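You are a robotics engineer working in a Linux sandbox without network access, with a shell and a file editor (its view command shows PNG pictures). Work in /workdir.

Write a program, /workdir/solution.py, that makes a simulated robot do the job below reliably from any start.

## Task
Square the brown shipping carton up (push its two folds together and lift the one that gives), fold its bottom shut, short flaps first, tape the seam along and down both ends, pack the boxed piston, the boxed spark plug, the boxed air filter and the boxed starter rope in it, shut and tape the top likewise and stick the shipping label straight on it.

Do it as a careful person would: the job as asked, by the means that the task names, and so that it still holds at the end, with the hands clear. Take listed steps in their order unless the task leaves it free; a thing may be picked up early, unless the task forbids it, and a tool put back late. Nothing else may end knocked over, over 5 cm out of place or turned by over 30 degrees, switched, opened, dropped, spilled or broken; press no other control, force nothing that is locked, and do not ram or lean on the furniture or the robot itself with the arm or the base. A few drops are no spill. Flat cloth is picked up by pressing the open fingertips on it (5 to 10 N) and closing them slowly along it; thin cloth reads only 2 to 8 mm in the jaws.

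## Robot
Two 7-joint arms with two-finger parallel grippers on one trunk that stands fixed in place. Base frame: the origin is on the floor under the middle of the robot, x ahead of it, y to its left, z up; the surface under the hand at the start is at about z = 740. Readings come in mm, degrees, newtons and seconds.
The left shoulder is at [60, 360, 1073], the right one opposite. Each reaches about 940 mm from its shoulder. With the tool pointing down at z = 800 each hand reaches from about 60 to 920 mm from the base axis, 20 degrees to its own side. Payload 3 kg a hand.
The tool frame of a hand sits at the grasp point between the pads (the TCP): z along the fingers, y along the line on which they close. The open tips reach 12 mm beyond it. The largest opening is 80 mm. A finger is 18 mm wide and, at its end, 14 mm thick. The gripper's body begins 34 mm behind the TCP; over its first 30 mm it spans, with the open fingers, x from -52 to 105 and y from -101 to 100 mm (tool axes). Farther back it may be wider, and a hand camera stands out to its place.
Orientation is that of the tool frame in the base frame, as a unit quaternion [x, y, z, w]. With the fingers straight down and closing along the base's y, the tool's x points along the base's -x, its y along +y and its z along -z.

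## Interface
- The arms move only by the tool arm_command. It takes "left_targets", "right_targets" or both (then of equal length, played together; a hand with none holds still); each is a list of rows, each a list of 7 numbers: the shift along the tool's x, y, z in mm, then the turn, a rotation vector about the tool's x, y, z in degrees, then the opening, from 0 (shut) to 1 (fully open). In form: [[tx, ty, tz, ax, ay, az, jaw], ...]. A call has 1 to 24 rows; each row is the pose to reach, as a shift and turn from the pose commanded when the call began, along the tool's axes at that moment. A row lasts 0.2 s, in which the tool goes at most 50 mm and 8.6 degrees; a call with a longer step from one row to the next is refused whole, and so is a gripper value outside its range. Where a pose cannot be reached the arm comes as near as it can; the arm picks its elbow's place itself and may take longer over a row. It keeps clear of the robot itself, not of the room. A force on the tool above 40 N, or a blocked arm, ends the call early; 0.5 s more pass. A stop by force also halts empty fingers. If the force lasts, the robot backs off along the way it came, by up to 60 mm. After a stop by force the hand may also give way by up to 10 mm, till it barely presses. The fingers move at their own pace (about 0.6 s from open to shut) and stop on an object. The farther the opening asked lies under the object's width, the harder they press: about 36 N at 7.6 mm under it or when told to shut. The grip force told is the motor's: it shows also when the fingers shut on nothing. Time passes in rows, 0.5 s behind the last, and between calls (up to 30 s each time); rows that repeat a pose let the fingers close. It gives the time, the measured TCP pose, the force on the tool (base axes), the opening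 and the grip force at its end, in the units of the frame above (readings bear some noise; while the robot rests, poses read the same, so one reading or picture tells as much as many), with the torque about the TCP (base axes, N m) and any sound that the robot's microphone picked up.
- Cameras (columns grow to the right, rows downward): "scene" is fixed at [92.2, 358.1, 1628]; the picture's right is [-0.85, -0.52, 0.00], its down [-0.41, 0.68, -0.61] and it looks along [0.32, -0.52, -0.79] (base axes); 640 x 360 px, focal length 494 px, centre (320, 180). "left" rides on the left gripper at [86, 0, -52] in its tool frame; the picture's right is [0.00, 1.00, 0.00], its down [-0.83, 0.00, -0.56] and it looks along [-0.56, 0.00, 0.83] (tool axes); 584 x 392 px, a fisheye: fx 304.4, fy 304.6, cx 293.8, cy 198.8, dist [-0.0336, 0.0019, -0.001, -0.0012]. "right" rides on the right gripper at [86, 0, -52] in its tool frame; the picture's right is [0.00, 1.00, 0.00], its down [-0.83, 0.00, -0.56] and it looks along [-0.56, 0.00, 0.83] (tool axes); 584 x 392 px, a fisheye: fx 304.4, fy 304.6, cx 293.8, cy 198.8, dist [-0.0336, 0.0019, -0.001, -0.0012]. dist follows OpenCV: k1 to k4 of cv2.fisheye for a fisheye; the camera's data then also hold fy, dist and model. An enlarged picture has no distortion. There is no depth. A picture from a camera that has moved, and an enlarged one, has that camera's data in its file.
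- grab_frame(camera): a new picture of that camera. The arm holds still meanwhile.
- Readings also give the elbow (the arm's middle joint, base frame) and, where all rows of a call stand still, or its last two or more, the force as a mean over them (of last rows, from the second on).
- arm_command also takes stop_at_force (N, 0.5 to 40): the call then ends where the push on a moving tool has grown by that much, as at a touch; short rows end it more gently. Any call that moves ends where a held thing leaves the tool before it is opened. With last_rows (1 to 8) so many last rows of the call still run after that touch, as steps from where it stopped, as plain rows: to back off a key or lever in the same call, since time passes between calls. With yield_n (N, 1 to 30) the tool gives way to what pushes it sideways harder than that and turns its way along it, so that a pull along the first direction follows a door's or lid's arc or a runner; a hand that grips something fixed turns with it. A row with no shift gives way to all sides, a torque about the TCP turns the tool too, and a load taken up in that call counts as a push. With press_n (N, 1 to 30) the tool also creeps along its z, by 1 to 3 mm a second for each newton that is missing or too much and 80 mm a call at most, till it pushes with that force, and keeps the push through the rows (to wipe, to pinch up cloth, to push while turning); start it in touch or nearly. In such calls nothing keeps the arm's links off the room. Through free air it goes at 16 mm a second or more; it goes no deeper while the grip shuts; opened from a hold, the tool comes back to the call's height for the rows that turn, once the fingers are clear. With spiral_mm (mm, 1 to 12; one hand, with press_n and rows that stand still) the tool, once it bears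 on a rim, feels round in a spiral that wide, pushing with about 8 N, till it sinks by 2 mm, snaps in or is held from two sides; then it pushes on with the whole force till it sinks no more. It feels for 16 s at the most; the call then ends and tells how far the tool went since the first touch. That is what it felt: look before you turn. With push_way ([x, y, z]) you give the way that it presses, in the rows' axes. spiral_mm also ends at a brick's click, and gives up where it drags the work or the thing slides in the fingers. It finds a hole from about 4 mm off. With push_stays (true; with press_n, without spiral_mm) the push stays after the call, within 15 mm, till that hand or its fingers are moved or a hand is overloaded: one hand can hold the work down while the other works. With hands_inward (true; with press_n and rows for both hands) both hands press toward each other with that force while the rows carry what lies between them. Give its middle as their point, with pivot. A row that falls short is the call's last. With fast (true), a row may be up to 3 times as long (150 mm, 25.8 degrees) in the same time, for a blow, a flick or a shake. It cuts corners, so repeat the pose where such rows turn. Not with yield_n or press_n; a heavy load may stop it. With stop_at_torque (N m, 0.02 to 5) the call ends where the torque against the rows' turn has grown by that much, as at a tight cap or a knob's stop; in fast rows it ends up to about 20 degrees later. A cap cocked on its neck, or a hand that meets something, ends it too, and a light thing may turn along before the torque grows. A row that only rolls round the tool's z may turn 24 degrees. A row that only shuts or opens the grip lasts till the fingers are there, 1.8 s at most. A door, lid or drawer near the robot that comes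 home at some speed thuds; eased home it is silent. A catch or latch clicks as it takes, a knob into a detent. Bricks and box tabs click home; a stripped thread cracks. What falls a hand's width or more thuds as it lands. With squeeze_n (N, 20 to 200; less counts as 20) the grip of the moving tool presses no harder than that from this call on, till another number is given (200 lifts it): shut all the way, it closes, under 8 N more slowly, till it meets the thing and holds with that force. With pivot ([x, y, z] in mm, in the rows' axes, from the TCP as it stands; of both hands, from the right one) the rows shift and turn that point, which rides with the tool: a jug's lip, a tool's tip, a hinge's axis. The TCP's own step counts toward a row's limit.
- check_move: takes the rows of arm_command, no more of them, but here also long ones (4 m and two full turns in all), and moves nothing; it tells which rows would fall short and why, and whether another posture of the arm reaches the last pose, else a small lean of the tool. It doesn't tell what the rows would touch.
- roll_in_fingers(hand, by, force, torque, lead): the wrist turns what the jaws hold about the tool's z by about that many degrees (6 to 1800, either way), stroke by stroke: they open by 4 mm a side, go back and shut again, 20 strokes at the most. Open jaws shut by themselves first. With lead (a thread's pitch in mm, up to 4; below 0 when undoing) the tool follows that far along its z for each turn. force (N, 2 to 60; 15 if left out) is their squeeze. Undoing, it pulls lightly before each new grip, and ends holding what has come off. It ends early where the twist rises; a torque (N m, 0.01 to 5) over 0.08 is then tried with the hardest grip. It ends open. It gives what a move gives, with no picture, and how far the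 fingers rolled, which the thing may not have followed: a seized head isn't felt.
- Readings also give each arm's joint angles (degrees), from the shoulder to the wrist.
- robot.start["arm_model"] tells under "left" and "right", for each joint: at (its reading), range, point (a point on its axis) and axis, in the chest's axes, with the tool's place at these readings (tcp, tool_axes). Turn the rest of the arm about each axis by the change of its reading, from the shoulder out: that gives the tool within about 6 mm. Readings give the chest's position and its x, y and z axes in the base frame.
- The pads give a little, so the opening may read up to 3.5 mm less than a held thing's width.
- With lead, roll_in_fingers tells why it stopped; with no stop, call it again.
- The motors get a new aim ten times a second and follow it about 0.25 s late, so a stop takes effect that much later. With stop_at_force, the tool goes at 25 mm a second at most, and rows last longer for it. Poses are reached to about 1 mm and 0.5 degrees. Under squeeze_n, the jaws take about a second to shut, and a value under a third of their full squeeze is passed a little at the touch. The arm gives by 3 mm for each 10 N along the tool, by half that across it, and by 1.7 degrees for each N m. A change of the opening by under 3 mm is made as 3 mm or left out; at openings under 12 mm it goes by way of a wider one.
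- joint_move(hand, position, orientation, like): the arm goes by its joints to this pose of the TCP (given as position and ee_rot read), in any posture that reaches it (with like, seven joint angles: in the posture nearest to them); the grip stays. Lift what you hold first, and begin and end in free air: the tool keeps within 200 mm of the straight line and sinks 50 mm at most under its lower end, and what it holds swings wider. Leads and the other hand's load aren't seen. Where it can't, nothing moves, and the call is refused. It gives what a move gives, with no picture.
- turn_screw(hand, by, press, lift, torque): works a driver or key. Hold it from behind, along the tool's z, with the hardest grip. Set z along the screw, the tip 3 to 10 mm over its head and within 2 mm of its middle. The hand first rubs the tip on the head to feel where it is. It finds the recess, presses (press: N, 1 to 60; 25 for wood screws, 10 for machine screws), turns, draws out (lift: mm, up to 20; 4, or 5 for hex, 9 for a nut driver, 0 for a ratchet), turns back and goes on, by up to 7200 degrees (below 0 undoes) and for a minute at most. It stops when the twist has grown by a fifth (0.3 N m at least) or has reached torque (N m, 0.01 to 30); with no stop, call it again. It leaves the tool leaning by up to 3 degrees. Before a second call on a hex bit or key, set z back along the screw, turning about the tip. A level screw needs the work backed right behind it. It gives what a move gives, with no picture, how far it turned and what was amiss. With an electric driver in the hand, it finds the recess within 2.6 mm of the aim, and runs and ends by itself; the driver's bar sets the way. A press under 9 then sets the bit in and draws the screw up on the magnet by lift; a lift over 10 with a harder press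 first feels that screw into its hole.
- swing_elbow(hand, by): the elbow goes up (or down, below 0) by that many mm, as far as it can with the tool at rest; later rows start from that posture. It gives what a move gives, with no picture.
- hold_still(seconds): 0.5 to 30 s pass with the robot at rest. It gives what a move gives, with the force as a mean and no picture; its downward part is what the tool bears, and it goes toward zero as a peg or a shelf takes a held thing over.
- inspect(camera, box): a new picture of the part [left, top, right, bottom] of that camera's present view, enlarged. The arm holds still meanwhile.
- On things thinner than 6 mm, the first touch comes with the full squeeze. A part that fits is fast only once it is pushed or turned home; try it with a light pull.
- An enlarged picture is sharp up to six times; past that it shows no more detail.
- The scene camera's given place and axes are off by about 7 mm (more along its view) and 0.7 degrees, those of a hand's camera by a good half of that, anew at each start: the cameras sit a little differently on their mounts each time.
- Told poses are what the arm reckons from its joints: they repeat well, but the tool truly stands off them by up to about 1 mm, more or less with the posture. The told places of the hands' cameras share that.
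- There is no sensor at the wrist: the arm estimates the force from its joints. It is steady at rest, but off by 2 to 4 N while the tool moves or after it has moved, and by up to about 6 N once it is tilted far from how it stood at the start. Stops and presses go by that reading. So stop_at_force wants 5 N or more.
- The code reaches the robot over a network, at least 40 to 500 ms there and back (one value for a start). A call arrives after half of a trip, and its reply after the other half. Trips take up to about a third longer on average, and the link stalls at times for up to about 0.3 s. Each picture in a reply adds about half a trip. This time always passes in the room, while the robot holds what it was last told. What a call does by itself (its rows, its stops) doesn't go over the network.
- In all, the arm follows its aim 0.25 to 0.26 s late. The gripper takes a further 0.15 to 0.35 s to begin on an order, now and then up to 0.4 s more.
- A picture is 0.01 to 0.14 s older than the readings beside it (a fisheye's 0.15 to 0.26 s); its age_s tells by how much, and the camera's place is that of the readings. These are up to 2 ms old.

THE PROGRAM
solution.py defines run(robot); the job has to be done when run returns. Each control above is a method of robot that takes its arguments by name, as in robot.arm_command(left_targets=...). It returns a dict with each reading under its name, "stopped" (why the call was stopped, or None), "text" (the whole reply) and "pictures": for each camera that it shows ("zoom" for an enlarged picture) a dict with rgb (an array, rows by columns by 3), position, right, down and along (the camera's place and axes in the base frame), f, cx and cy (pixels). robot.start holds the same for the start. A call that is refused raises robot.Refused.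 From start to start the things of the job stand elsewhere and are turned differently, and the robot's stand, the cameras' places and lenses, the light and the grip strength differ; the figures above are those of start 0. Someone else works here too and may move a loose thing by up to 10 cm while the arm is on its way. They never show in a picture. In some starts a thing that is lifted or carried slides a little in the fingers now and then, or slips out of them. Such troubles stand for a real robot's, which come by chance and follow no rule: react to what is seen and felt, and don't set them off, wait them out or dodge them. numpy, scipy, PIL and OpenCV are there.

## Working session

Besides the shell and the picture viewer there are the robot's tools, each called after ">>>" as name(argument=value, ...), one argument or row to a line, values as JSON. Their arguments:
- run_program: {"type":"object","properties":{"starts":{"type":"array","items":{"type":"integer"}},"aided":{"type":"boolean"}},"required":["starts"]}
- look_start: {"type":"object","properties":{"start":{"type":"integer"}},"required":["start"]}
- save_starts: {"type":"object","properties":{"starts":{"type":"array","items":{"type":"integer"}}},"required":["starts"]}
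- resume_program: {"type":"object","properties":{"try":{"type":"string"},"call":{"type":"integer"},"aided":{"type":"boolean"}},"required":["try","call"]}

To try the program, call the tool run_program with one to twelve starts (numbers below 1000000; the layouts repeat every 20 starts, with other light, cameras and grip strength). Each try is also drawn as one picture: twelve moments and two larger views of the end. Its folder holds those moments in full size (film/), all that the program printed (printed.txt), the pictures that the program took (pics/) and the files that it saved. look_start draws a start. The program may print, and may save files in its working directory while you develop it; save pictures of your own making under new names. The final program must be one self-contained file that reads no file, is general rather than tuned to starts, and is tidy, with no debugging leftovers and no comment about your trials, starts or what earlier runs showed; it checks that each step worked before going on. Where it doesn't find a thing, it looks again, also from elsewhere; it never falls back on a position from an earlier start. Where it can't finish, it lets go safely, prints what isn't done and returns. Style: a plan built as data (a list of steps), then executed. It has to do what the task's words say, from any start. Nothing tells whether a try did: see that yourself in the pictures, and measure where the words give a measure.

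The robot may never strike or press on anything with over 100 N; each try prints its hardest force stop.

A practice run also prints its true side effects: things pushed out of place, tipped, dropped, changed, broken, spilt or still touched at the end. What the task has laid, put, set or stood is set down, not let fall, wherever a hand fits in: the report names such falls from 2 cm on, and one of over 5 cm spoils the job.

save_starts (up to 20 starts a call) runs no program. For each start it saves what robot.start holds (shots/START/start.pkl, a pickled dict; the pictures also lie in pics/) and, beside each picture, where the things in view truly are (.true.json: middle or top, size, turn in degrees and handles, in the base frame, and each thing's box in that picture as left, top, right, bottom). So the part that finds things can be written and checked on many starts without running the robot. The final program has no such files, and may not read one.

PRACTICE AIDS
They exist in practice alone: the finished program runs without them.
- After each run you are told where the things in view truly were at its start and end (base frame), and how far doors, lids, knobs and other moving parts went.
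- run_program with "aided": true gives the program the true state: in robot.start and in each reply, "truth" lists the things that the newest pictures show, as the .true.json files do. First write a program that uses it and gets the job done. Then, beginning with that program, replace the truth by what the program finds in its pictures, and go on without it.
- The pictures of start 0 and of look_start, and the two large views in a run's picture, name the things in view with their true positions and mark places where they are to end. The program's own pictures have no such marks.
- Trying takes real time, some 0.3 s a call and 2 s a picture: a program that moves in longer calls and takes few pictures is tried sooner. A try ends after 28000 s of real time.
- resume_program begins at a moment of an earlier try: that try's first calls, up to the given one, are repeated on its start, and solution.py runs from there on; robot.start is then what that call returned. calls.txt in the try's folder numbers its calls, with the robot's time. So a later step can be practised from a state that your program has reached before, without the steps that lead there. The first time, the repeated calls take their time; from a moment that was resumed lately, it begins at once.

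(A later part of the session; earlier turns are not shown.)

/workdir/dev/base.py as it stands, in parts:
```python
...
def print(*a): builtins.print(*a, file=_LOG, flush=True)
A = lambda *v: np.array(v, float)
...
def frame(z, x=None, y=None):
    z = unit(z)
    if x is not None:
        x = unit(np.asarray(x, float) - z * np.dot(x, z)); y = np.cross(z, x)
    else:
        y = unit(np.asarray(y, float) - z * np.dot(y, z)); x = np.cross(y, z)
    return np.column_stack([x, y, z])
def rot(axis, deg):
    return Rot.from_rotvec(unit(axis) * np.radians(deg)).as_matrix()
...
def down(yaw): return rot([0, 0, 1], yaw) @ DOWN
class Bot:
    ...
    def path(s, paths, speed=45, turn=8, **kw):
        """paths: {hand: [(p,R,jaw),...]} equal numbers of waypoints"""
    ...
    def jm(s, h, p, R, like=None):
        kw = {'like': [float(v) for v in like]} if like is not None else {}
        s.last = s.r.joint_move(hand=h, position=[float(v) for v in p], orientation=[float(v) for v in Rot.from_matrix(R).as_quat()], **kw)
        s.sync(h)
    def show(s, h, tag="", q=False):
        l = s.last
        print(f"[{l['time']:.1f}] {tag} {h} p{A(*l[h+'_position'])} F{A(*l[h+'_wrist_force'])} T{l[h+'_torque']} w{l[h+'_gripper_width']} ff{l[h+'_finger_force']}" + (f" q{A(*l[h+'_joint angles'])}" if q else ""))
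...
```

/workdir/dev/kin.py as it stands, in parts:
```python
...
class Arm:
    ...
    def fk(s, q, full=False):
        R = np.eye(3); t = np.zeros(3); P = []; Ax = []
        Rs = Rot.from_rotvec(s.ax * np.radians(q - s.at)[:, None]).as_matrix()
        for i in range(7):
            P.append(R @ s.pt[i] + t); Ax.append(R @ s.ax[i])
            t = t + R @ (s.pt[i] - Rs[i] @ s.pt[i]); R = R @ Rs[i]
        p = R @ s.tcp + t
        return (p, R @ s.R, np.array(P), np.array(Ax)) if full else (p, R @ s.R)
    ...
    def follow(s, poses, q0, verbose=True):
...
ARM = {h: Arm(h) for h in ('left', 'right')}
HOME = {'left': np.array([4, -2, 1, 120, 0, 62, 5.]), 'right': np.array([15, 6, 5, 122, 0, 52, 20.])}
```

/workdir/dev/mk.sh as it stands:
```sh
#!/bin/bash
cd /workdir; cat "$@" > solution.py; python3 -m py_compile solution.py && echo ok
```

```bash
cd /workdir; cat > dev/t2.py <<'E'
import sys; sys.path.insert(0,'/workdir/dev')
from kin import *
import os; os.chdir('/workdir/tmp')
from base import A,frame,rot,X,Y,Z,down
from builtins import print
np.set_printoptions(precision=0,suppress=True,linewidth=200)
ROLLER=A(-177,-32,0)
def gun_pose(c,t,psi,n=Z):
    h=np.cross(t,n); R=frame(h,x=n*np.cos(np.radians(psi))+t*np.sin(np.radians(psi))); return c-R@ROLLER,R
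if __name__=='__main__':
  for cx in (420,520):
    print('== squeeze',cx)
    for h,n in (('left',Y),('right',-Y)):
        c=A(cx,-200,870); P=[(c+n*200+Z*100,frame(-Z,x=-n))]
        for b in (0,45,90,135,180): P.append((c+n*132,frame(-n,x=rot(Y,b)@Z)))
        ARM[h].follow(P,HOME[h])
    for name,t in (('+y',Y),('-x',-X),('diag',A(-.707,.707,0))):
        print('== tape',name,cx)
        c=A(cx,-200,925); P=[(A(550,-450,1100),down(0))]
        P+=[gun_pose(c-t*132-Z*60+Z*100,t,-30),gun_pose(c-t*132-Z*60,t,-75),gun_pose(c-t*132+Z*12,t,-30),gun_pose(c+Z*12,t,0),gun_pose(c+t*132+Z*12,t,20),gun_pose(c+t*132-Z*65,t,45)]
        ARM['right'].follow(P,HOME['right'])
E
python3 dev/t2.py
```

```text
== squeeze 420
[420.   0. 970.] q [ 22.   1.  23. 133.  -1.  46. 116.] err 58.6 58.6 elbow [ 125.  299. 1387.]
[420. -68. 870.] q [ 11.  32.  22. 134. 116.  73.   8.] err 0.0 22.0 elbow [ 284.  287. 1299.]
[420. -68. 870.] q [  7.  33.  25. 134. 115.  71.  52.] err 0.0 0.0 elbow [ 289.  297. 1297.]
[420. -68. 870.] q [  3.  34.  29. 134. 114.  69.  97.] err 0.0 0.0 elbow [ 296.  308. 1293.]
[420. -68. 870.] q [-38.  78.  70. 131.  91.  23. 116.] err 43.8 43.8 elbow [ 356.  493. 1112.]
[420. -68. 870.] q [-39.  80.  71. 131.  90.  21. 116.] err 178.1 178.1 elbow [ 355.  497. 1102.]
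[ 420. -400.  970.] q [ -3. -24.  -3. 160.  -2.  44.  85.] err 0.0 0.0 elbow [   7. -361. 1395.]
[ 420. -332.  870.] q [  2.  32. -29. 138.  70. 109.   7.] err 0.0 0.0 elbow [ 292. -390. 1301.]
[ 420. -332.  870.] q [  5.  33. -32. 138.  71. 110.  51.] err 0.0 0.0 elbow [ 296. -381. 1298.]
[ 420. -332.  870.] q [  9.  35. -35. 138.  72. 112.  96.] err 0.0 0.0 elbow [ 299. -371. 1295.]
[ 420. -332.  870.] q [ 41.  66. -65. 136.  89. 146. 116.] err 56.7 56.7 elbow [ 338. -220. 1172.]
[ 420. -332.  870.] q [ 41.  67. -66. 136.  90. 148. 116.] err 191.7 191.7 elbow [ 338. -215. 1164.]
== tape +y 420
[ 550. -450. 1100.] q [  0. -10. -10. 125.  -2.  64.  -9.] err 0.0 0.0 elbow [  86. -375. 1398.]
[ 420. -448. 1102.] q [  29.  -96.  -92.  171. -161.   21.  -81.] err 19.0 44.0 elbow [-175. -584. 1037.]
[ 420. -511.  880.] q [  16.  -96. -145.  150. -154.   -2.  -99.] err 156.0 156.0 elbow [-222. -492.  973.]
[ 420. -448. 1074.] q [  27.  -96. -104.  171. -161.   21.  -89.] err 56.3 137.0 elbow [-183. -572. 1021.]
[ 420. -232. 1114.] q [  42.  -54.  -17.  171. -139.   51.  -45.] err 85.9 186.3 elbow [ -80. -517. 1322.]
[ 420.  -38. 1114.] q [  52.  -18.    8.  154. -112.   67.  -59.] err 0.0 0.0 elbow [  38. -370. 1399.]
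[ 420.   35. 1008.] q [  54.    7.   13.  143. -111.   80.  -73.] err 0.0 0.0 elbow [ 116. -252. 1376.]
== tape -x 420
[ 550. -450. 1100.] q [  0. -10. -10. 125.  -2.  64.  -9.] err 0.0 0.0 elbow [  86. -375. 1398.]
[ 668. -200. 1102.] q [ -0.  22.  -5. 108.  88.  95.  81.] err 0.0 0.0 elbow [ 252. -369. 1337.]
[ 731. -200.  880.] q [ -1.  55.  -4.  85.  89.  95. 115.] err 0.0 0.0 elbow [ 366. -372. 1187.]
[ 668. -200. 1074.] q [ -0.  24.  -5. 108.  88.  95.  78.] err 0.0 0.0 elbow [ 264. -369. 1328.]
[ 452. -200. 1114.] q [ -1. -13.  -7. 149.  83.  94.  43.] err 0.0 0.0 elbow [  69. -370. 1399.]
[ 258. -200. 1114.] q [-19. -68.  -3. 171.  78. 106.  41.] err 153.4 153.4 elbow [-190. -279. 1268.]
[ 185. -200. 1008.] q [-76. -96. -33. 171.  53. 150.  37.] err 319.9 319.9 elbow [ -60.  -59. 1109.]
== tape diag 420
[ 550. -450. 1100.] q [  0. -10. -10. 125.  -2.  64.  -9.] err 0.0 0.0 elbow [  86. -375. 1398.]
[ 595. -375. 1102.] q [ -4.  -6. -15. 143. 109.  71.  69.] err 0.0 0.0 elbow [ 103. -384. 1396.]
[ 640. -420.  880.] q [-10.  34. -15. 127. 114.  89.  97.] err 0.0 0.0 elbow [ 295. -421. 1291.]
[ 595. -375. 1074.] q [ -2.  -3. -18. 144. 110.  74.  66.] err 0.0 0.0 elbow [ 123. -387. 1392.]
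[ 443. -223. 1114.] q [ 11. -42.  -3. 171. 130.  50.  35.] err 0.0 0.0 elbow [ -84. -393. 1364.]
[ 305.  -85. 1114.] q [ 11. -81.  67. 171. 161.  31.  54.] err 83.3 83.3 elbow [-255. -346. 1157.]
[ 254.  -34. 1008.] q [ 27. -96. 131. 168. 161.  17.  99.] err 135.4 135.4 elbow [-243. -444.  986.]
== squeeze 520
[520.   0. 970.] q [ 62.  14. -24. 118.   7.  50. 116.] err 20.8 20.8 elbow [ 161.  245. 1362.]
[520. -68. 870.] q [ 34.  38.  -7. 120. 118.  83.  22.] err 0.0 0.0 elbow [ 279.  224. 1274.]
[520. -68. 870.] q [ 31.  37.  -3. 120. 117.  81.  66.] err 0.0 0.0 elbow [ 284.  234. 1274.]
[520. -68. 870.] q [ 22.  38.   5. 120. 114.  77. 110.] err 0.0 0.0 elbow [ 296.  256. 1273.]
[520. -68. 870.] q [-23.  58.  54. 118.  90.  45. 116.] err 97.2 97.2 elbow [ 357.  412. 1199.]
[520. -68. 870.] q [-23.  59.  55. 118.  90.  44. 116.] err 232.2 232.2 elbow [ 357.  414. 1197.]
[ 520. -400.  970.] q [  2.  -6.  -7. 142.  -1.  44.  86.] err 0.0 0.0 elbow [ 107. -368. 1396.]
[ 520. -332.  870.] q [-13.  36. -10. 123.  72. 103.  18.] err 0.0 0.0 elbow [ 303. -430. 1280.]
[ 520. -332.  870.] q [-10.  37. -13. 123.  73. 104.  63.] err 0.0 0.0 elbow [ 306. -423. 1279.]
[ 520. -332.  870.] q [ -5.  37. -18. 123.  75. 107. 107.] err 0.0 0.0 elbow [ 311. -409. 1276.]
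[ 520. -332.  870.] q [ 24.  52. -49. 122.  89. 128. 116.] err 100.7 100.7 elbow [ 342. -302. 1227.]
[ 520. -332.  870.] q [ 25.  52. -50. 122.  90. 129. 116.] err 235.8 235.8 elbow [ 343. -299. 1225.]
== tape +y 520
[ 550. -450. 1100.] q [  0. -10. -10. 125.  -2.  64.  -9.] err 0.0 0.0 elbow [  86. -375. 1398.]
[ 520. -448. 1102.] q [  54.  -94.  -87.  157. -161.   32.  -69.] err 36.5 69.4 elbow [ -56. -665. 1054.]
[ 520. -511.  880.] q [  30.  -96. -131.  143. -161.   10.  -73.] err 250.1 250.1 elbow [-176. -569.  987.]
[ 520. -448. 1074.] q [  53.  -96.  -95.  158. -161.   32.  -76.] err 64.7 215.2 elbow [ -62. -660. 1033.]
[ 520. -232. 1114.] q [  68.  -41.  -49.  162. -153.   60.  -47.] err 0.0 66.3 elbow [  56. -537. 1347.]
[ 520.  -38. 1114.] q [  87.  -10.  -39.  143. -125.   66.  -59.] err 0.0 0.0 elbow [ 112. -355. 1395.]
[ 520.   35. 1008.] q [  90.   17.  -37.  132. -117.   64.  -69.] err 0.0 0.0 elbow [ 109. -204. 1356.]
== tape -x 520
[ 550. -450. 1100.] q [  0. -10. -10. 125.  -2.  64.  -9.] err 0.0 0.0 elbow [  86. -375. 1398.]
[ 768. -200. 1102.] q [-4. 38. -0. 82. 88. 94. 90.] err 0.0 0.0 elbow [ 320. -379. 1269.]
[ 831. -200.  880.] q [ -3.  79.  -2.  42.  90.  94. 116.] err 53.6 53.6 elbow [ 385. -381. 1053.]
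[ 768. -200. 1074.] q [-2. 41. -3. 82. 89. 95. 87.] err 0.0 9.2 elbow [ 328. -375. 1259.]
[ 552. -200. 1114.] q [ -2.   3.  -4. 131.  86.  95.  46.] err 0.0 0.0 elbow [ 158. -370. 1384.]
[ 358. -200. 1114.] q [ -5. -31.  -6. 166.  81.  95.  25.] err 0.0 0.0 elbow [ -34. -360. 1386.]
[ 285. -200. 1008.] q [ -9. -25.  -5. 171.  76.  94. -18.] err 75.0 75.0 elbow [   2. -358. 1394.]
== tape diag 520
[ 550. -450. 1100.] q [  0. -10. -10. 125.  -2.  64.  -9.] err 0.0 0.0 elbow [  86. -375. 1398.]
[ 695. -375. 1102.] q [ -5.   9. -11. 125. 113.  70.  73.] err 0.0 0.0 elbow [ 186. -386. 1373.]
[ 740. -420.  880.] q [-14.  42.  -6. 108. 115.  81. 103.] err 0.0 0.0 elbow [ 324. -435. 1251.]
[ 695. -375. 1074.] q [ -7.  12.  -8. 126. 113.  71.  70.] err 0.0 0.0 elbow [ 200. -390. 1366.]
[ 543. -223. 1114.] q [  3. -20.   2. 154. 130.  58.  34.] err 0.0 0.0 elbow [  32. -359. 1398.]
[ 405.  -85. 1114.] q [ 13. -39.  26. 166. 161.  43.   8.] err 16.5 16.5 elbow [ -87. -358. 1364.]
[ 354.  -34. 1008.] q [ 41. -19.   9. 171. 161.  64. -45.] err 133.4 133.4 elbow [  33. -365. 1398.]
```

```bash
cd /workdir; cat > dev/t3.py <<'E'
import sys; sys.path.insert(0,'/workdir/dev')
from t2 import *
rng=np.random.default_rng(0)
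arm=ARM['right']
def marg(q): return min((q-arm.rng[:,0]).min(),(arm.rng[:,1]-q).min())
def gp(c,t,psi,tilt):
    p,R=gun_pose(c,t,psi)
    if tilt is not None: R=R@rot(Z,180)@rot(Y,-tilt)
    return p,R
for tilt in (None,30):
 for cy in (-280,-130):
  out=[]
  for yaw in range(90,300,20):
    t=rot(Z,yaw)@X; res=[]
    for zt in (925,843):
        c=A(530,cy,zt)
        P=[gp(c+Z*12,t,0,tilt),gp(c-t*132+Z*12,t,-30,tilt),gp(c-t*132-Z*60,t,-55,tilt),gp(c-t*132+Z*12,t,-30,tilt),gp(c+Z*12,t,0,tilt),gp(c+t*132+Z*12,t,20,tilt),gp(c+t*132-Z*65,t,45,tilt)]
        best=(-99,None)
        for q5 in (-100,0,90):
          for q7 in (-130,40):
            q,e=arm.ik(*P[0],A(0,0,0,130,q5,80,q7))
            if e>1: continue
            m=marg(q); el=2000
            for p,R in P[1:]:
                q,w=arm.follow([(p,R)],q,verbose=False); m=min(m,marg(q) if w<2 else -w); el=min(el,arm.fk(q,True)[2][3][2])
                if m<-20: break
            if m>best[0]: best=(m,el)
        res.append('%d/%s'%(best[0],best[1] and int(best[1])))
    out.append(f'{yaw}:'+','.join(res))
  print(tilt,cy,' '.join(out),flush=True)
E
time python3 dev/t3.py
```

```text
None -280 90:-99/None,-99/None 110:-73/1144,-99/None 130:-94/1027,-27/1234 150:-74/1227,-88/1173 170:-99/None,-20/1088 190:-21/1068,-48/1004 210:-70/1062,-76/1014 230:-21/1101,-25/1062 250:-23/1067,-29/1030 270:-35/1012,-47/985 290:15/1055,-8/1033
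None -130 90:-99/None,-99/None 110:-99/None,-99/None 130:-90/1310,-99/None 150:-35/1042,-28/1201 170:-99/None,-30/1117 190:-24/1056,-40/1009 210:-99/None,-99/None 230:-48/1072,-56/1084 250:-81/1091,-79/1062 270:-67/1062,-73/1032 290:-99/None,-99/None
30 -280 90:3/1130,-99/None 110:10/1102,13/1092 130:-30/1065,4/1048 150:-40/1033,5/1046 170:8/1108,15/1080 190:-13/1152,4/1084 210:7/1111,12/1027 230:19/1084,3/958 250:11/1085,3/957 270:-54/1013,-27/1009 290:-11/1016,-47/1006
30 -130 90:-47/1347,3/1100 110:-99/None,9/1120 130:-70/1291,16/1081 150:-46/1256,8/1036 170:7/1110,7/1072 190:-19/1147,-9/1077 210:3/1076,-5/974 230:-20/957,-56/1007 250:-23/1033,-81/1004 270:-23/1020,-24/966 290:-47/1014,-52/1001
real	0m21.753s
user	0m21.423s
sys	0m0.154s
```

```bash
cd /workdir; cat > dev/pik.py <<'E'
"""analytic IK of the two arms, in reading convention (left arm = mirror of right)"""
import numpy as np
LO=np.array([-164,-99,-164,6,-164,-33,-209.]); HI=np.array([164,99,164,174,164,179,119.])
S=np.array([60,-360,1073.]); M=np.diag([1,-1,1.])
def dot(a,b): return (a*b).sum(-1)
def nrm(a): return a/np.linalg.norm(a,axis=-1,keepdims=True)
def ang(a,b,ax): return np.degrees(np.arctan2(dot(np.cross(a,b),ax),dot(a,b)))
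def sols(h,p,R,step=2):
    if h=='left': p=M@p; R=M@R@M
    q7=np.arange(-209,119.1,step); r=np.radians(q7)[:,None]; z=R[:,2]
    x6=-R[:,0]*np.cos(r)+ -R[:,1]*-np.sin(r)
    W=p-207*z-88*x6; z6=np.cross(z,x6)   # pitch axis
    D=W-S; L=np.linalg.norm(D,axis=1); d=D/L[:,None]
    a=np.hypot(316,82.5); b=np.hypot(384,82.5); ca=np.arctan2(82.5,316); cb=np.arctan2(82.5,384)
    with np.errstate(invalid='ignore'):
        E=np.arccos((a*a+b*b-L*L)/(2*a*b)); q4=np.degrees(np.pi-E-ca-cb)*1
        gw=np.arccos((b*b+L*L-a*a)/(2*b*L)); gs=np.arccos((a*a+L*L-b*b)/(2*a*L))
        q4=np.degrees(np.pi+ca+cb-E)
        g5=gw+cb; g3=gs+ca
        dp=d-z6*dot(d,z6)[:,None]; n=np.linalg.norm(dp,axis=1); dp/=n[:,None]; dq=np.cross(z6,dp)
        ph=np.arccos(np.cos(g5)/n); out=[]
        for sg in (1,-1):
            z5=dp*np.cos(ph)[:,None]+sg*dq*np.sin(ph)[:,None]
            e=-nrm(z5-d*dot(z5,d)[:,None])
            z3=d*np.cos(g3)[:,None]+e*np.sin(g3)[:,None]; z4=np.cross(e,d)
            el=S+a*(d*np.cos(gs)[:,None]+e*np.sin(gs)[:,None])
            q6=ang(z5,z[None],z6*-1*-1); q5=ang(z4,z6,z5)
            for s2 in (1,-1):
                q2=s2*np.degrees(np.arccos(z3[:,2])); q1=np.degrees(np.arctan2(s2*z3[:,1],s2*z3[:,0]))
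                z2=np.stack([-np.sin(np.radians(q1)),np.cos(np.radians(q1)),0*q1],1); q3=ang(z2,z4,z3)
                Q=np.stack([q1,q2,q3,q4,q5,q6,q7],1)
                out.append(np.c_[Q,el,W])
    out=np.vstack(out); out=out[~np.isnan(out).any(1)]
    if h=='left': out[:,[8,11]]*=-1
    return out
def margin(Q): return np.minimum(Q[...,:7]-LO,HI-Q[...,:7]).min(-1)
E
cat > tmp/t.py <<'E'
import sys; sys.path.insert(0,'/workdir/dev')
from kin import *; from pik import *
np.set_printoptions(precision=1,suppress=True,linewidth=200)
for h in ('right','left'):
  for q in ([14.7, 6.4, 5.2, 121.8, -0.7, 51.9, 21],[-14,35,30,95,81,97,49],[30,-20,-40,150,-100,20,-121]):
    p,R,P,Ax=ARM[h].fk(np.array(q,float),True); o=sols(h,p,R); o=o[o[:,6]==q[6]]
    print(q,P[3],P[4]); print(o[o[:,1]*q[1]>0])
E
python3 tmp/t.py
```

```text
[14.7, 6.4, 5.2, 121.8, -0.7, 51.9, 21] [ 171.2 -323.1 1377.8] [ 502.4 -201.6 1205.4]
[[  19.4  142.1  179.7  121.8    0.7 -159.7   21.   304.2 -273.6  874.1  502.4 -201.6 1205.4]
 [  14.8    6.4    5.1  121.8  179.3  -51.9   21.   171.1 -323.1 1377.9  502.4 -201.6 1205.4]]
[-14, 35, 30, 95, 81, 97, 49] [ 302.6 -377.9 1290.8] [ 645.2 -262.6 1137.2]
[[  20.6   32.2  -14.    95.   -81.1 -113.4   49.   288.2 -295.8 1297.6  645.2 -262.6 1137.2]
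 [ -13.9   35.    29.8   95.   -98.9  -97.1   49.   302.6 -377.7 1291.   645.2 -262.6 1137.2]]
[30, -20, -40, 150, -100, 20, -121] [  44.4 -430.3 1391.5] [ 379.6 -432.3 1186.9]
[[  30.   -20.   -40.1  150.    80.   -20.  -121.    44.3 -430.4 1391.5  379.5 -432.3 1186.9]
 [ -79.7  -33.3   60.6  150.   100.    19.3 -121.   105.9 -209.5 1359.2  379.5 -432.3 1186.9]]
[14.7, 6.4, 5.2, 121.8, -0.7, 51.9, 21] [ 171.2  323.1 1377.8] [ 502.4  201.5 1205.4]
[[  19.4  142.2  179.7  121.8    0.7 -159.7   21.   304.2  273.6  874.1  502.5  201.5 1205.4]
 [  14.7    6.4    5.2  121.8  179.3  -51.9   21.   171.2  323.1 1377.8  502.5  201.5 1205.4]]
[-14, 35, 30, 95, 81, 97, 49] [ 302.7  377.9 1290.8] [ 645.1  262.5 1137.2]
[[  20.9   32.3  -14.4   95.   -80.9 -113.5   49.   288.1  295.  1297.6  645.1  262.4 1137.1]
 [ -14.2   35.1   30.2   95.   -99.1  -96.9   49.   302.7  378.4 1290.8  645.1  262.4 1137.1]]
[30, -20, -40, 150, -100, 20, -121] [  44.4  430.2 1391.6] [ 379.6  432.3 1186.9]
[[  29.9  -20.   -39.9  150.    80.   -20.  -121.    44.4  430.1 1391.6  379.6  432.3 1186.9]
 [ -79.7  -33.3   60.6  150.   100.    19.3 -121.   105.7  209.8 1359.4  379.6  432.3 1186.9]]
```

```bash
cd /workdir; sed -i 's/q6=ang(z5,z\[None\],z6\*-1\*-1); q5=ang(z4,z6,z5)/q6=ang(z5,z[None],-z6); q5=ang(z4,-z6,z5)/' dev/pik.py; cat >> dev/pik.py <<'E'
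from scipy.spatial.transform import Rotation as Rot
def dense(P,ds=40,da=10):
    out=[P[0][:2]]
    for a,b in zip(P,P[1:]):
        rv=Rot.from_matrix(a[1].T@b[1]).as_rotvec(); n=int(np.ceil(max(1,np.linalg.norm(b[0]-a[0])/ds,np.degrees(np.linalg.norm(rv))/da)))
        out+=[(a[0]+t*(b[0]-a[0]),a[1]@Rot.from_rotvec(rv*t).as_matrix()) for t in np.arange(1,n+1)/n]
    return out
def best(h,P,elbow=1180,show=False):
    """widest joint margin along a path with the elbow kept high"""
    hist=[]
    for p,R in dense(P):
        o=sols(h,p,R,1.5); o=o[(o[:,9]>elbow)&(o[:,1]>-60)]
        m=np.minimum(margin(o),np.minimum(30,(o[:,9]-elbow)/3)) if len(o) else np.zeros(0); o=o[m>-15]; m=m[m>-15]
        if not len(o): return -99
        if hist:
            d=abs(o[:,None,:7]-hist[-1][0][None,:,:7]).max(-1); v=np.where(d<35,hist[-1][1][None]-d*1e-3,-999); k=v.argmax(1); m=np.minimum(m,v.max(1))+m*1e-3
        else: k=None
        hist.append((o,m,k))
    i=hist[-1][1].argmax(); r=hist[-1][1][i]
    if show:
        rows=[]
        for o,m,k in hist[::-1]:
            rows.append(o[i]); i=k[i] if k is not None else 0
        for x in rows[::-1][::show]: print(np.round(x).astype(int))
    return max(r,-98)
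E
python3 tmp/t.py | head -4; cat > dev/t3.py <<'E'
import sys; sys.path.insert(0,'/workdir/dev')
from t2 import *; from pik import *
def gp(c,t,psi,tilt):
    p,R=gun_pose(c,t,psi)
    if tilt is not None: R=R@rot(Z,180)@rot(Y,-tilt)
    return p,R
def tp(cx,cy,zt,yaw,tilt):
    t=rot(Z,yaw)@X; c=A(cx,cy,zt)
    return [gp(c-t*132-Z*60,t,-55,tilt),gp(c-t*132+Z*12,t,-30,tilt),gp(c+Z*12,t,0,tilt),gp(c+t*132+Z*12,t,20,tilt),gp(c+t*132-Z*65,t,45,tilt)]
if __name__=='__main__':
 print(gp(A(0,0,0),-X,0,30)[1].round(2).tolist())
 for tilt in (None,30):
  for cx in (530,600):
   for cy in (-280,-130,0):
    print(tilt,cx,cy,' '.join(f'{yaw}:%d,%d'%tuple(best('right',tp(cx,cy,zt,yaw,tilt),1120) for zt in (925,843)) for yaw in range(60,300,15)),flush=True)
E
time python3 dev/t3.py
```

```text
[14.7, 6.4, 5.2, 121.8, -0.7, 51.9, 21] [ 171.2 -323.1 1377.8] [ 502.4 -201.6 1205.4]
[[  19.4  142.1  179.7  121.8 -179.3  159.7   21.   304.2 -273.6  874.1  502.4 -201.6 1205.4]
 [  14.8    6.4    5.1  121.8   -0.7   51.9   21.   171.1 -323.1 1377.9  502.4 -201.6 1205.4]]
[-14, 35, 30, 95, 81, 97, 49] [ 302.6 -377.9 1290.8] [ 645.2 -262.6 1137.2]
[[0.0, -1.0, -0.0], [0.5, 0.0, 0.87], [-0.87, -0.0, 0.5]]
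None 530 -280 60:-2,0 75:-98,0 90:-98,-8 105:-98,-12 120:-98,-6 135:1,4 150:0,0 165:-10,-99 180:-99,-99 195:-99,-99 210:-99,-99 225:-99,-99 240:-99,-99 255:-99,-99 270:-99,-99 285:-99,-99
None 530 -130 60:-1,0 75:4,7 90:-98,0 105:-98,-8 120:-98,-13 135:-98,-7 150:4,11 165:7,7 180:-99,-99 195:-99,-99 210:-99,-99 225:-99,-99 240:-99,-99 255:-99,-99 270:-99,-99 285:-99,-99
None 530 0 60:4,-99 75:11,14 90:7,13 105:-98,-3 120:-98,-11 135:-98,-12 150:-10,-2 165:14,5 180:-99,-99 195:-99,-99 210:-99,-99 225:-99,-99 240:-99,-99 255:-99,-99 270:-99,-99 285:-99,-99
None 600 -280 60:5,11 75:-98,-1 90:-98,-9 105:-98,-12 120:-13,-4 135:10,14 150:9,-99 165:-99,-99 180:-99,-99 195:-99,-99 210:-99,-99 225:-99,-99 240:-99,-99 255:-99,-99 270:-99,-99 285:-99,-99
None 600 -130 60:10,13 75:8,14 90:-98,-2 105:-98,-11 120:-98,-12 135:-11,-3 150:12,7 165:-99,-99 180:-99,-99 195:-99,-99 210:-99,-99 225:-99,-99 240:-99,-99 255:-99,-99 270:-99,-99 285:-99,-99
None 600 0 60:-99,-99 75:18,1 90:3,9 105:-98,-5 120:-98,-13 135:-98,-11 150:-2,5 165:-99,-99 180:-99,-99 195:-99,-99 210:-99,-99 225:-99,-99 240:-99,-99 255:-99,-99 270:-99,-99 285:-99,-99
30 530 -280 60:-98,-98 75:5,3 90:11,13 105:10,12 120:4,2 135:-1,1 150:0,6 165:7,10 180:17,-99 195:7,-99 210:-99,-99 225:-99,-99 240:-99,-99 255:-99,-99 270:-99,-99 285:-98,-99
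30 530 -130 60:-98,-98 75:-98,-98 90:3,0 105:16,12 120:12,12 135:4,2 150:6,3 165:6,10 180:12,-99 195:4,-99 210:-99,-99 225:-99,-99 240:-99,-99 255:-99,-99 270:-99,-99 285:-99,-99
30 530 0 60:-98,-98 75:-98,-98 90:-98,-98 105:5,1 120:18,13 135:9,8 150:1,-1 165:13,8 180:11,-99 195:-99,-99 210:-99,-99 225:-99,-99 240:-99,-99 255:-99,-99 270:-99,-99 285:-99,-99
30 600 -280 60:-98,-98 75:6,1 90:18,13 105:10,10 120:2,0 135:9,6 150:10,5 165:9,-99 180:-99,-99 195:-99,-99 210:-99,-99 225:-99,-99 240:-99,-99 255:-99,-99 270:-99,-99 285:-99,-99
30 600 -130 60:-98,-98 75:-98,-98 90:4,1 105:18,13 120:10,8 135:1,-2 150:12,7 165:14,-99 180:-99,-99 195:-99,-99 210:-99,-99 225:-99,-99 240:-99,-99 255:-99,-99 270:-99,-99 285:-99,-99
30 600 0 60:-98,-99 75:-98,-98 90:-98,-98 105:7,1 120:16,13 135:6,3 150:6,3 165:7,-99 180:-99,-99 195:-99,-99 210:-99,-99 225:-99,-99 240:-99,-99 255:-99,-99 270:-99,-99 285:-99,-99
real	0m11.341s
user	0m10.934s
sys	0m0.134s
```

```bash
cd /workdir; sed -i 's/rot(Y,-tilt)/rot(Y,tilt)/; s/,1120)/,1020)/; s/for tilt in (None,30)/for tilt in (None,0,30)/; s/for cx in (530,600)/for cx in (450,530)/' dev/t3.py; time python3 dev/t3.py
```

```text
[[0.0, -1.0, 0.0], [-0.5, 0.0, 0.87], [-0.87, -0.0, -0.5]]
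None 450 -280 60:-98,-9 75:-10,-7 90:-98,-2 105:-98,-3 120:-4,-4 135:-9,-3 150:-5,-13 165:-98,-14 180:8,10 195:13,16 210:11,13 225:10,-99 240:13,-99 255:23,9 270:28,26 285:27,30
None 450 -130 60:-98,-98 75:-6,0 90:-13,0 105:-98,-1 120:-98,-6 135:-5,-5 150:-8,2 165:0,3 180:-98,-9 195:2,4 210:4,-99 225:-99,-99 240:-99,-99 255:-99,-99 270:-99,-99 285:-99,-99
None 450 0 60:0,4 75:0,0 90:5,10 105:-99,1 120:-98,-5 135:-98,-8 150:-10,-7 165:2,12 180:12,13 195:-1,4 210:-99,-99 225:-99,-99 240:-99,-99 255:-99,-99 270:-99,-99 285:-99,-99
None 530 -280 60:-1,2 75:-12,1 90:-98,-4 105:-98,-7 120:-11,-6 135:2,7 150:5,4 165:-10,-2 180:2,-99 195:-99,-99 210:-99,-99 225:-99,-99 240:-99,-99 255:-99,-99 270:-99,-99 285:15,-99
None 530 -130 60:3,3 75:5,9 90:-14,0 105:-98,-5 120:-98,-8 135:-12,-7 150:4,12 165:11,11 180:-2,3 195:-99,-99 210:-99,-99 225:-99,-99 240:-99,-99 255:-99,-99 270:-99,-99 285:-99,-99
None 530 0 60:4,9 75:14,16 90:7,13 105:-14,-2 120:-98,-7 135:-98,-9 150:-10,-2 165:14,22 180:1,-99 195:-99,-99 210:-99,-99 225:-99,-99 240:-99,-99 255:-99,-99 270:-99,-99 285:-99,-99
0 450 -280 60:-14,-98 75:-10,-98 90:-98,-98 105:-98,-3 120:-4,-7 135:-98,-98 150:-7,-13 165:-98,-98 180:-5,-3 195:8,10 210:23,14 225:29,-99 240:27,-99 255:30,9 270:21,21 285:7,9
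0 450 -130 60:-98,-98 75:-13,-98 90:-12,-98 105:-98,-98 120:-98,-6 135:-5,-7 150:-98,-14 165:-14,-12 180:-98,-11 195:-2,-1 210:10,-99 225:-99,-99 240:-99,-99 255:-99,-99 270:-99,-99 285:-99,-99
0 450 0 60:-98,-98 75:-3,-8 90:-98,-98 105:-99,-98 120:-98,-5 135:-98,-8 150:-10,-8 165:-8,-14 180:-1,0 195:-1,1 210:-99,-99 225:-99,-99 240:-99,-99 255:-99,-99 270:-99,-99 285:-99,-99
0 530 -280 60:-7,-98 75:-12,-98 90:-98,-5 105:-98,-7 120:-11,-9 135:-8,-98 150:-11,-3 165:-10,-4 180:4,-99 195:-99,-99 210:-99,-99 225:-99,-99 240:-99,-99 255:-99,-99 270:-99,-99 285:-98,-99
0 530 -130 60:-98,-98 75:-98,-98 90:-13,-98 105:-98,-5 120:-98,-7 135:-12,-9 150:-5,-12 165:-3,-1 180:-2,1 195:-99,-99 210:-99,-99 225:-99,-99 240:-99,-99 255:-99,-99 270:-99,-99 285:-99,-99
0 530 0 60:-98,-98 75:-98,-98 90:-98,-98 105:-14,-98 120:-98,-7 135:-98,-9 150:-98,-12 165:5,0 180:7,-99 195:-99,-99 210:-99,-99 225:-99,-99 240:-99,-99 255:-99,-99 270:-99,-99 285:-99,-99
30 450 -280 60:-98,-13 75:3,0 90:9,6 105:10,8 120:8,2 135:-1,-7 150:-98,-98 165:-98,-98 180:-98,-98 195:-99,-99 210:-99,-99 225:-99,-99 240:-99,-99 255:-99,-99 270:29,25 285:22,17
30 450 -130 60:-99,-12 75:-2,-9 90:14,3 105:20,12 120:20,15 135:17,12 150:6,3 165:-3,-7 180:-98,-8 195:-99,-99 210:-99,-99 225:-99,-99 240:-99,-99 255:-99,-99 270:-99,-99 285:-99,-99
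30 450 0 60:-99,-99 75:-98,-98 90:4,0 105:23,18 120:30,15 135:30,26 150:24,22 165:13,8 180:3,-99 195:-99,-99 210:-99,-99 225:-99,-99 240:-99,-99 255:-99,-99 270:-99,-99 285:-99,-99
30 530 -280 60:5,0 75:20,11 90:26,20 105:23,21 120:16,12 135:5,2 150:-4,-98 165:-99,-99 180:-99,-99 195:-99,-99 210:-99,-99 225:-99,-99 240:-99,-99 255:-99,-99 270:-99,-99 285:-98,0
30 530 -130 60:-98,-98 75:6,4 90:24,18 105:30,25 120:29,25 135:22,20 150:12,6 165:1,-99 180:-99,-99 195:-99,-99 210:-99,-99 225:-99,-99 240:-99,-99 255:-99,-99 270:-99,-99 285:-99,-99
30 530 0 60:-99,-99 75:-98,-98 90:12,3 105:30,22 120:30,28 135:30,29 150:29,19 165:10,-99 180:-99,-99 195:-99,-99 210:-99,-99 225:-99,-99 240:-99,-99 255:-99,-99 270:-99,-99 285:-99,-99
real	0m43.637s
user	0m43.331s
sys	0m0.343s
```

```bash
cd /workdir; cat dev/e6.py | tail -40; for r in 010 011; do cut -c1-200 runs/${r}_start13/log.txt | tail -22; done
```

```text
def run(robot):
    b = Bot(robot)
    square(b, A(580, -95, 742), -Y)
    b.go('right', b.cmd['right'][0] - 50 * Z, stop_at_force=8); b.show('right')
    b.go('right', b.cmd['right'][0] - 4 * Z, speed=1); b.show('right')
    b.go('left', b.cmd['left'][0] + A(0, 40, 20), speed=10); b.go('left', b.cmd['left'][0] + A(0, 20, 220)); b.show('right'); T = tr(b, 'scene', 's2')
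    f = T['brown shipping carton back bottom flap']; print(f)
    hinge = A(*f['pivot']); hinge[1] += 105
    def fp(a, r=70, off=0):
        t = np.radians(a); d = A(-np.cos(t), 0, -np.sin(t)); n = A(-np.sin(t), 0, np.cos(t))
        R = rot(Y, -np.clip(a * .6, 0, 60)) @ down(0)
        return hinge + d * r + n * (4 + off) - R[:, 2] * 12, R, 0
    b.path({'left': [fp(0, off=60), fp(0, off=10)]})
    for amax in (45, 90, 120):
        b.path({'left': [fp(a, off=4) for a in range(0, amax + 1, 15)]}, speed=10); tr(b, 'scene', f'f{amax}'); b.show('left', q=True)
        b.path({'left': [fp(a, off=4) for a in range(amax, -1, -15)] + [fp(0, off=15)]}, speed=15); tr(b, 'scene')
    robot.hold_still(seconds=10); tr(b, 'scene')
STOP stopped in row 2 (right hand): the force on the tool changed by as much as was asked; the commanded pose now lies on the row's lin
[20.0]  right p[ 580.2 -338.   895.9] F[-1.6 -1.3 -1.7] T[-0.03, -0.17, -0.13] w48.1 ff0.1
[21.5]  right p[ 580.3 -337.8  895.7] F[-3.4 -0.8  6.8] T[0.09, -0.03, -0.16] w48.3 ff0.7
  off left [ 0.7  4.3 -0.9] 0.6
[24.9]  right p[ 580.2 -337.3  895.5] F[-2.5 -0.7  5.9] T[0.11, 0.07, -0.17] w48.3 ff0.9
   T ([581.0, -207.0, 742.0], -90.0, 0) bb=0 bt=0 lb=0 lt=0 lw=91 rb=-0 rt=-0
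{'name': 'brown shipping carton back bottom flap', 'centre': [488.0, -203.0, 915.0], 'handles': [[453.0, -242.0, 915.0]], 'moves': 'turns', 'axis': [0.0, -1.0, 0.0], 'pivot': [531.0, -203.0, 915.0], '
STOP stopped in row 7 (left hand): the force on the tool passed its limit at 56 N (the readings are from after the stop); the commanded
   T ([586.0, -201.0, 745.0], -92.0, 3) bb=15 bt=0 fb=3 lb=1 lw=89 rb=-0 rt=0
[31.0]  left p[ 461.8 -101.3  908.6] F[1.6 0.3 5.1] T[-0.16, 0.47, -0.05] w9.4 ff0.1 q[ 33.1  20.3  17.5 121.6 -47.6  31.3  88.7]
   T ([574.0, -140.0, 742.0], -91.0, 0) bb=14 bt=0 fb=1 lb=-1 lt=0 lw=67 rb=-3
   T ([610.0, -72.0, 743.0], -97.0, 2) bb=9 bt=0 fb=1 lb=-1 lt=0 lw=33 rb=-6
[38.3]  left p[513.9 -97.4 852.2] F[ 3.  -0.5  1.2] T[-0.22, 0.48, -0.02] w0.0 ff0.0 q[106.7  57.  -63.5 120.3 -47.8   1.  118.3]
   T ([610.0, -72.0, 743.0], -97.0, 2) bb=9 bt=0 fb=1 lb=-1 lt=0 lw=32 rb=-6
   T ([611.0, -72.0, 743.0], -97.0, 2) bb=9 bt=0 fb=1 ft=2 lb=-1 lt=0 lw=32 rb=-6
[46.8]  left p[549.3 -97.4 855.9] F[ 2.8  1.5 -0.7] T[-0.33, 0.06, -0.07] w0.0 ff0.0 q[108.8  70.  -67.5 119.3 -23.7  -4.1 103.7]
   T ([611.0, -72.0, 743.0], -97.0, 1) bb=8 bt=0 fb=1 lb=-1 lt=0 lw=32 rb=-5
   T ([611.0, -72.0, 743.0], -97.0, 1) bb=8 bt=0 fb=1 lb=-1 lt=0 lw=32 rb=-5cut: runs/010_start13/log.txt: No such file or directory
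```

```bash
cd /workdir; cat > dev/e8.py <<'E'
def side(c, n, up, g, j=.6):
    """fingertips on the wall point c (outward normal n); camera toward up, hand pitched g away from up"""
    g = np.radians(g); R = frame(-n * np.cos(g) - up * np.sin(g), x=up)
    return c - R @ A(8 * np.sign(g), 0, 12) if abs(g) > 1e-6 else c - R @ A(0, 0, 12), R, j
def both(b, tag=''):
    b.show('left', tag, q=True); b.show('right', tag, q=True)
def stand(b, cx, yl):
    yr = yl - 240
    b.go('right', b.cmd['right'][0] - 50 * Z, stop_at_force=8); b.go('right', b.cmd['right'][0] - 3 * Z, speed=1); b.show('right')
    b.go('left', b.cmd['left'][0] + A(0, 20, 10), speed=10); b.go('left', b.cmd['left'][0] + A(0, 30, 220))
    p, R, j = side(A(cx, yl + 40, 980), Y, Z, 50)
    b.jm('left', p, R, like=[30, 30, 0, 120, 60, 60, 20]); b.show('left', q=True)
    b.path({'left': [side(A(cx, yl + 30, 815), Y, Z, 30), side(A(cx, yl + 6, 815), Y, Z, 30)]}, speed=20)
    b.path({'left': [side(A(cx, yl - 1, 815), Y, Z, 30)]}, speed=3); both(b, 'touch'); tr(b)
    zc = b.cmd['right'][0][2] - 12
    b.path({'right': [side(A(cx, yr + 3, zc), -Y, Z, g) for g in (80, 60, 40, 20)], 'left': [side(A(cx, yl - 3, 815), Y, Z, 30)] * 4}, speed=5, turn=4); both(b, 'morph'); tr(b)
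    C = A(cx, yl - 120, 828)
    def hold(c, a, gl, gr, sq=6):
        Q = rot(Y, a)
        return side(c + Q @ A(0, 120 - sq, 815 - 828), Y, Q @ Z, gl), side(c + Q @ A(0, -120 + sq, zc - 828), -Y, Q @ Z, gr)
    def go(W, **kw): b.path({'left': [w[0] for w in W], 'right': [w[1] for w in W]}, **kw)
    go([hold(C, 0, 30, 20)], speed=2); both(b, 'squeeze'); tr(b)
    go([hold(C + 100 * Z, 0, 15, 15)], speed=10, turn=3); both(b, 'lift'); tr(b, 'scene', 'lift')
    go([hold(A(530, -200, 928), a, 15 - a / 9, 15 - a / 9) for a in (0, 30, 60, 90)], speed=10, turn=4); both(b, 'turned'); tr(b, 'scene', 'turned')
    go([hold(A(530, -200, 885), 90, 5, 5)], speed=8)
    go([hold(A(530, -200, 865), 90, 5, 5)], stop_at_force=5); both(b, 'down'); T = tr(b, 'scene', 'down')
    for k in T:
        if 'carton' in k: print({a: v for a, v in T[k].items() if a not in ('box', 'handles')})
    b.path({'left': [(b.cmd['left'][0] + 20 * Y, None, None)], 'right': [(b.cmd['right'][0] - 20 * Y, None, None)]}, speed=2); tr(b)
    b.path({'left': [(b.cmd['left'][0] + 80 * Y + 40 * Z, None, None)], 'right': [(b.cmd['right'][0] - 80 * Y + 40 * Z, None, None)]}, speed=10); tr(b, 'scene', 'free')
    b.r.hold_still(seconds=5); tr(b)
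def run(robot):
    b = Bot(robot)
    square(b, A(580, -95, 742), -Y)
    stand(b, 580, -87)
E
dev/mk.sh dev/base.py dev/e8.py; grep -c "def square" solution.py; grep -c "def tr" solution.py; head -c 300 dev/sq.py
```

```text
ok
0
2
def tipz(R):
    return 12 * -R[2, 2] + 9 * abs(R[2, 0])
def square(b, c, u, shift=100):
    w = np.cross(Z, u)
    Lf = c - 120 * u
    R0 = frame(-Z, x=-u)
    def poses(th, s, tilt, sq, tr_=8, gap=0, dz=0):
        t = np.radians(th); L = Lf + s * u * shift / 120
        Rl = rot(w, -tilt) @ R0; 
```

```bash
cd /workdir; dev/mk.sh dev/base.py dev/sq.py dev/e8.py; python3 - <<'E'
import sys; sys.path.insert(0,'/workdir/dev')
from t2 import *; from pik import *
exec(open('/workdir/dev/e8.py').read())
p,R,j=side(A(580,-47,980),Y,Z,50); o=sols('left',p,R); print(o[np.argsort(abs(o[:,2])+abs(o[:,1]))[:3]])
E
```

```text
ok
[[  29.   17.    3.  115.   57.   39.   79.  208.  272. 1350.  494.   87. 1153.]
 [  42.   18.  -11.  114.   61.   42.   77.  199.  256. 1350.  494.   85. 1155.]
 [  18.   18.   15.  115.   53.   37.   81.  217.  286. 1350.  493.   89. 1151.]]
```

>>> run_program(
  starts=[33],
  aided=true,
)

```text
start 33: the program ran to its end; ended at 76 s after 32 calls; force stops 1, the hardest at 40 N; side effects: none; picture: runs/015_start33/film.png
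truly, at the start (base frame, mm): brown shipping carton middle [580.0, -95.0, 742.0], turned -90.0 degrees; boxed piston middle [519.0, 248.0, 768.0], turned -150.0 degrees; brown shipping carton inside top [535.0, -95.0, 828.0], turned -90.0 degrees; boxed spark plug middle [625.0, 142.0, 753.0], turned -115.0 degrees; boxed air filter middle [640.0, 289.0, 757.0], turned -136.0 degrees; boxed starter rope middle [502.0, 122.0, 755.0], turned 109.0 degrees; shipping label middle [720.0, 150.0, 815.0], turned -90.0 degrees; brown shipping carton back top flap middle [674.0, -265.0, 752.0], turned to 0.0 degrees (shut 90.0, open 0.0); brown shipping carton back wall middle [580.0, -265.0, 752.0], turned to 178.0 degrees (shut 90.0, open 0.0); brown shipping carton front top flap middle [674.0, -95.0, 742.0], turned to 0.0 degrees (shut 90.0, open 0.0); brown shipping carton left top flap middle [670.0, -60.0, 749.0], turned to 0.0 degrees (shut 90.0, open 0.0); brown shipping carton left wall middle [580.0, -60.0, 749.0], turned to 2.0 degrees (shut 90.0, open 0.0); brown shipping carton back bottom flap middle [486.0, -265.0, 752.0], turned to 0.0 degrees (shut 90.0, open 0.0); carton leaflet middle [959.0, -230.0, 873.0], turned -90.0 degrees; label feeder middle [746.0, 150.0, 777.0], turned -90.0 degrees; brown shipping carton front bottom flap middle [486.0, -95.0, 742.0], turned to 0.0 degrees (shut 90.0, open 0.0)
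truly, at the end (base frame, mm): brown shipping carton middle [581.0, -116.0, 742.0], turned -90.0 degrees; boxed piston middle [519.0, 248.0, 768.0], turned -150.0 degrees; brown shipping carton inside top [537.0, -116.0, 829.0], turned -90.0 degrees; boxed spark plug middle [625.0, 142.0, 753.0], turned -115.0 degrees; boxed air filter middle [640.0, 289.0, 757.0], turned -136.0 degrees; boxed starter rope middle [502.0, 122.0, 755.0], turned 109.0 degrees; shipping label middle [720.0, 150.0, 815.0], turned -90.0 degrees; brown shipping carton left bottom flap middle [492.0, -80.0, 748.0], turned to 0.3 degrees (shut 90.0, open 0.0); brown shipping carton right bottom flap middle [490.0, -320.0, 745.0], turned to -0.1 degrees (shut 90.0, open 0.0); red tape gun middle [594.0, -506.0, 769.0], turned 2.0 degrees; brown shipping carton left wall middle [582.0, -81.0, 749.0], turned to 2.0 degrees (shut 90.0, open 0.0); brown shipping carton back bottom flap middle [486.0, -285.0, 751.0], turned to 0.4 degrees (shut 90.0, open 0.0); brown shipping carton right wall middle [580.0, -321.0, 745.0], turned to 2.0 degrees (shut 90.0, open 0.0); brown shipping carton front bottom flap middle [487.0, -115.0, 742.0], turned to -0.0 degrees (shut 90.0, open 0.0); brown shipping carton back wall middle [580.0, -286.0, 752.0], turned to 178.0 degrees (shut 90.0, open 0.0); brown shipping carton left top flap middle [671.0, -81.0, 748.0], turned to 0.3 degrees (shut 90.0, open 0.0)
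truly, parts that move: brown shipping carton back top flap turns from 90 (shut) to 0 (open) degrees: 0 at the start, 0 to 0.4 on the way, 0.4 at the end; brown shipping carton back wall turns from 90 (shut) to 0 (open) degrees: 178 at the start, 177.6 to 178 on the way, 178 at the end; brown shipping carton front top flap turns from 90 (shut) to 0 (open) degrees: 0 at the start, 0 to 0 on the way, -0 at the end; brown shipping carton left top flap turns from 90 (shut) to 0 (open) degrees: 0 at the start, 0 to 0.3 on the way, 0.3 at the end; brown shipping carton left wall turns from 90 (shut) to 0 (open) degrees: 2 at the start, 2 to 2.4 on the way, 2 at the end; brown shipping carton back bottom flap turns from 90 (shut) to 0 (open) degrees: 0 at the start, 0 to 0.4 on the way, 0.4 at the end; brown shipping carton front bottom flap turns from 90 (shut) to 0 (open) degrees: 0 at the start, 0 to 0 on the way, -0 at the end; brown shipping carton left bottom flap turns from 90 (shut) to 0 (open) degrees: 0 at the start, 0 to 0.3 on the way, 0.3 at the end
```

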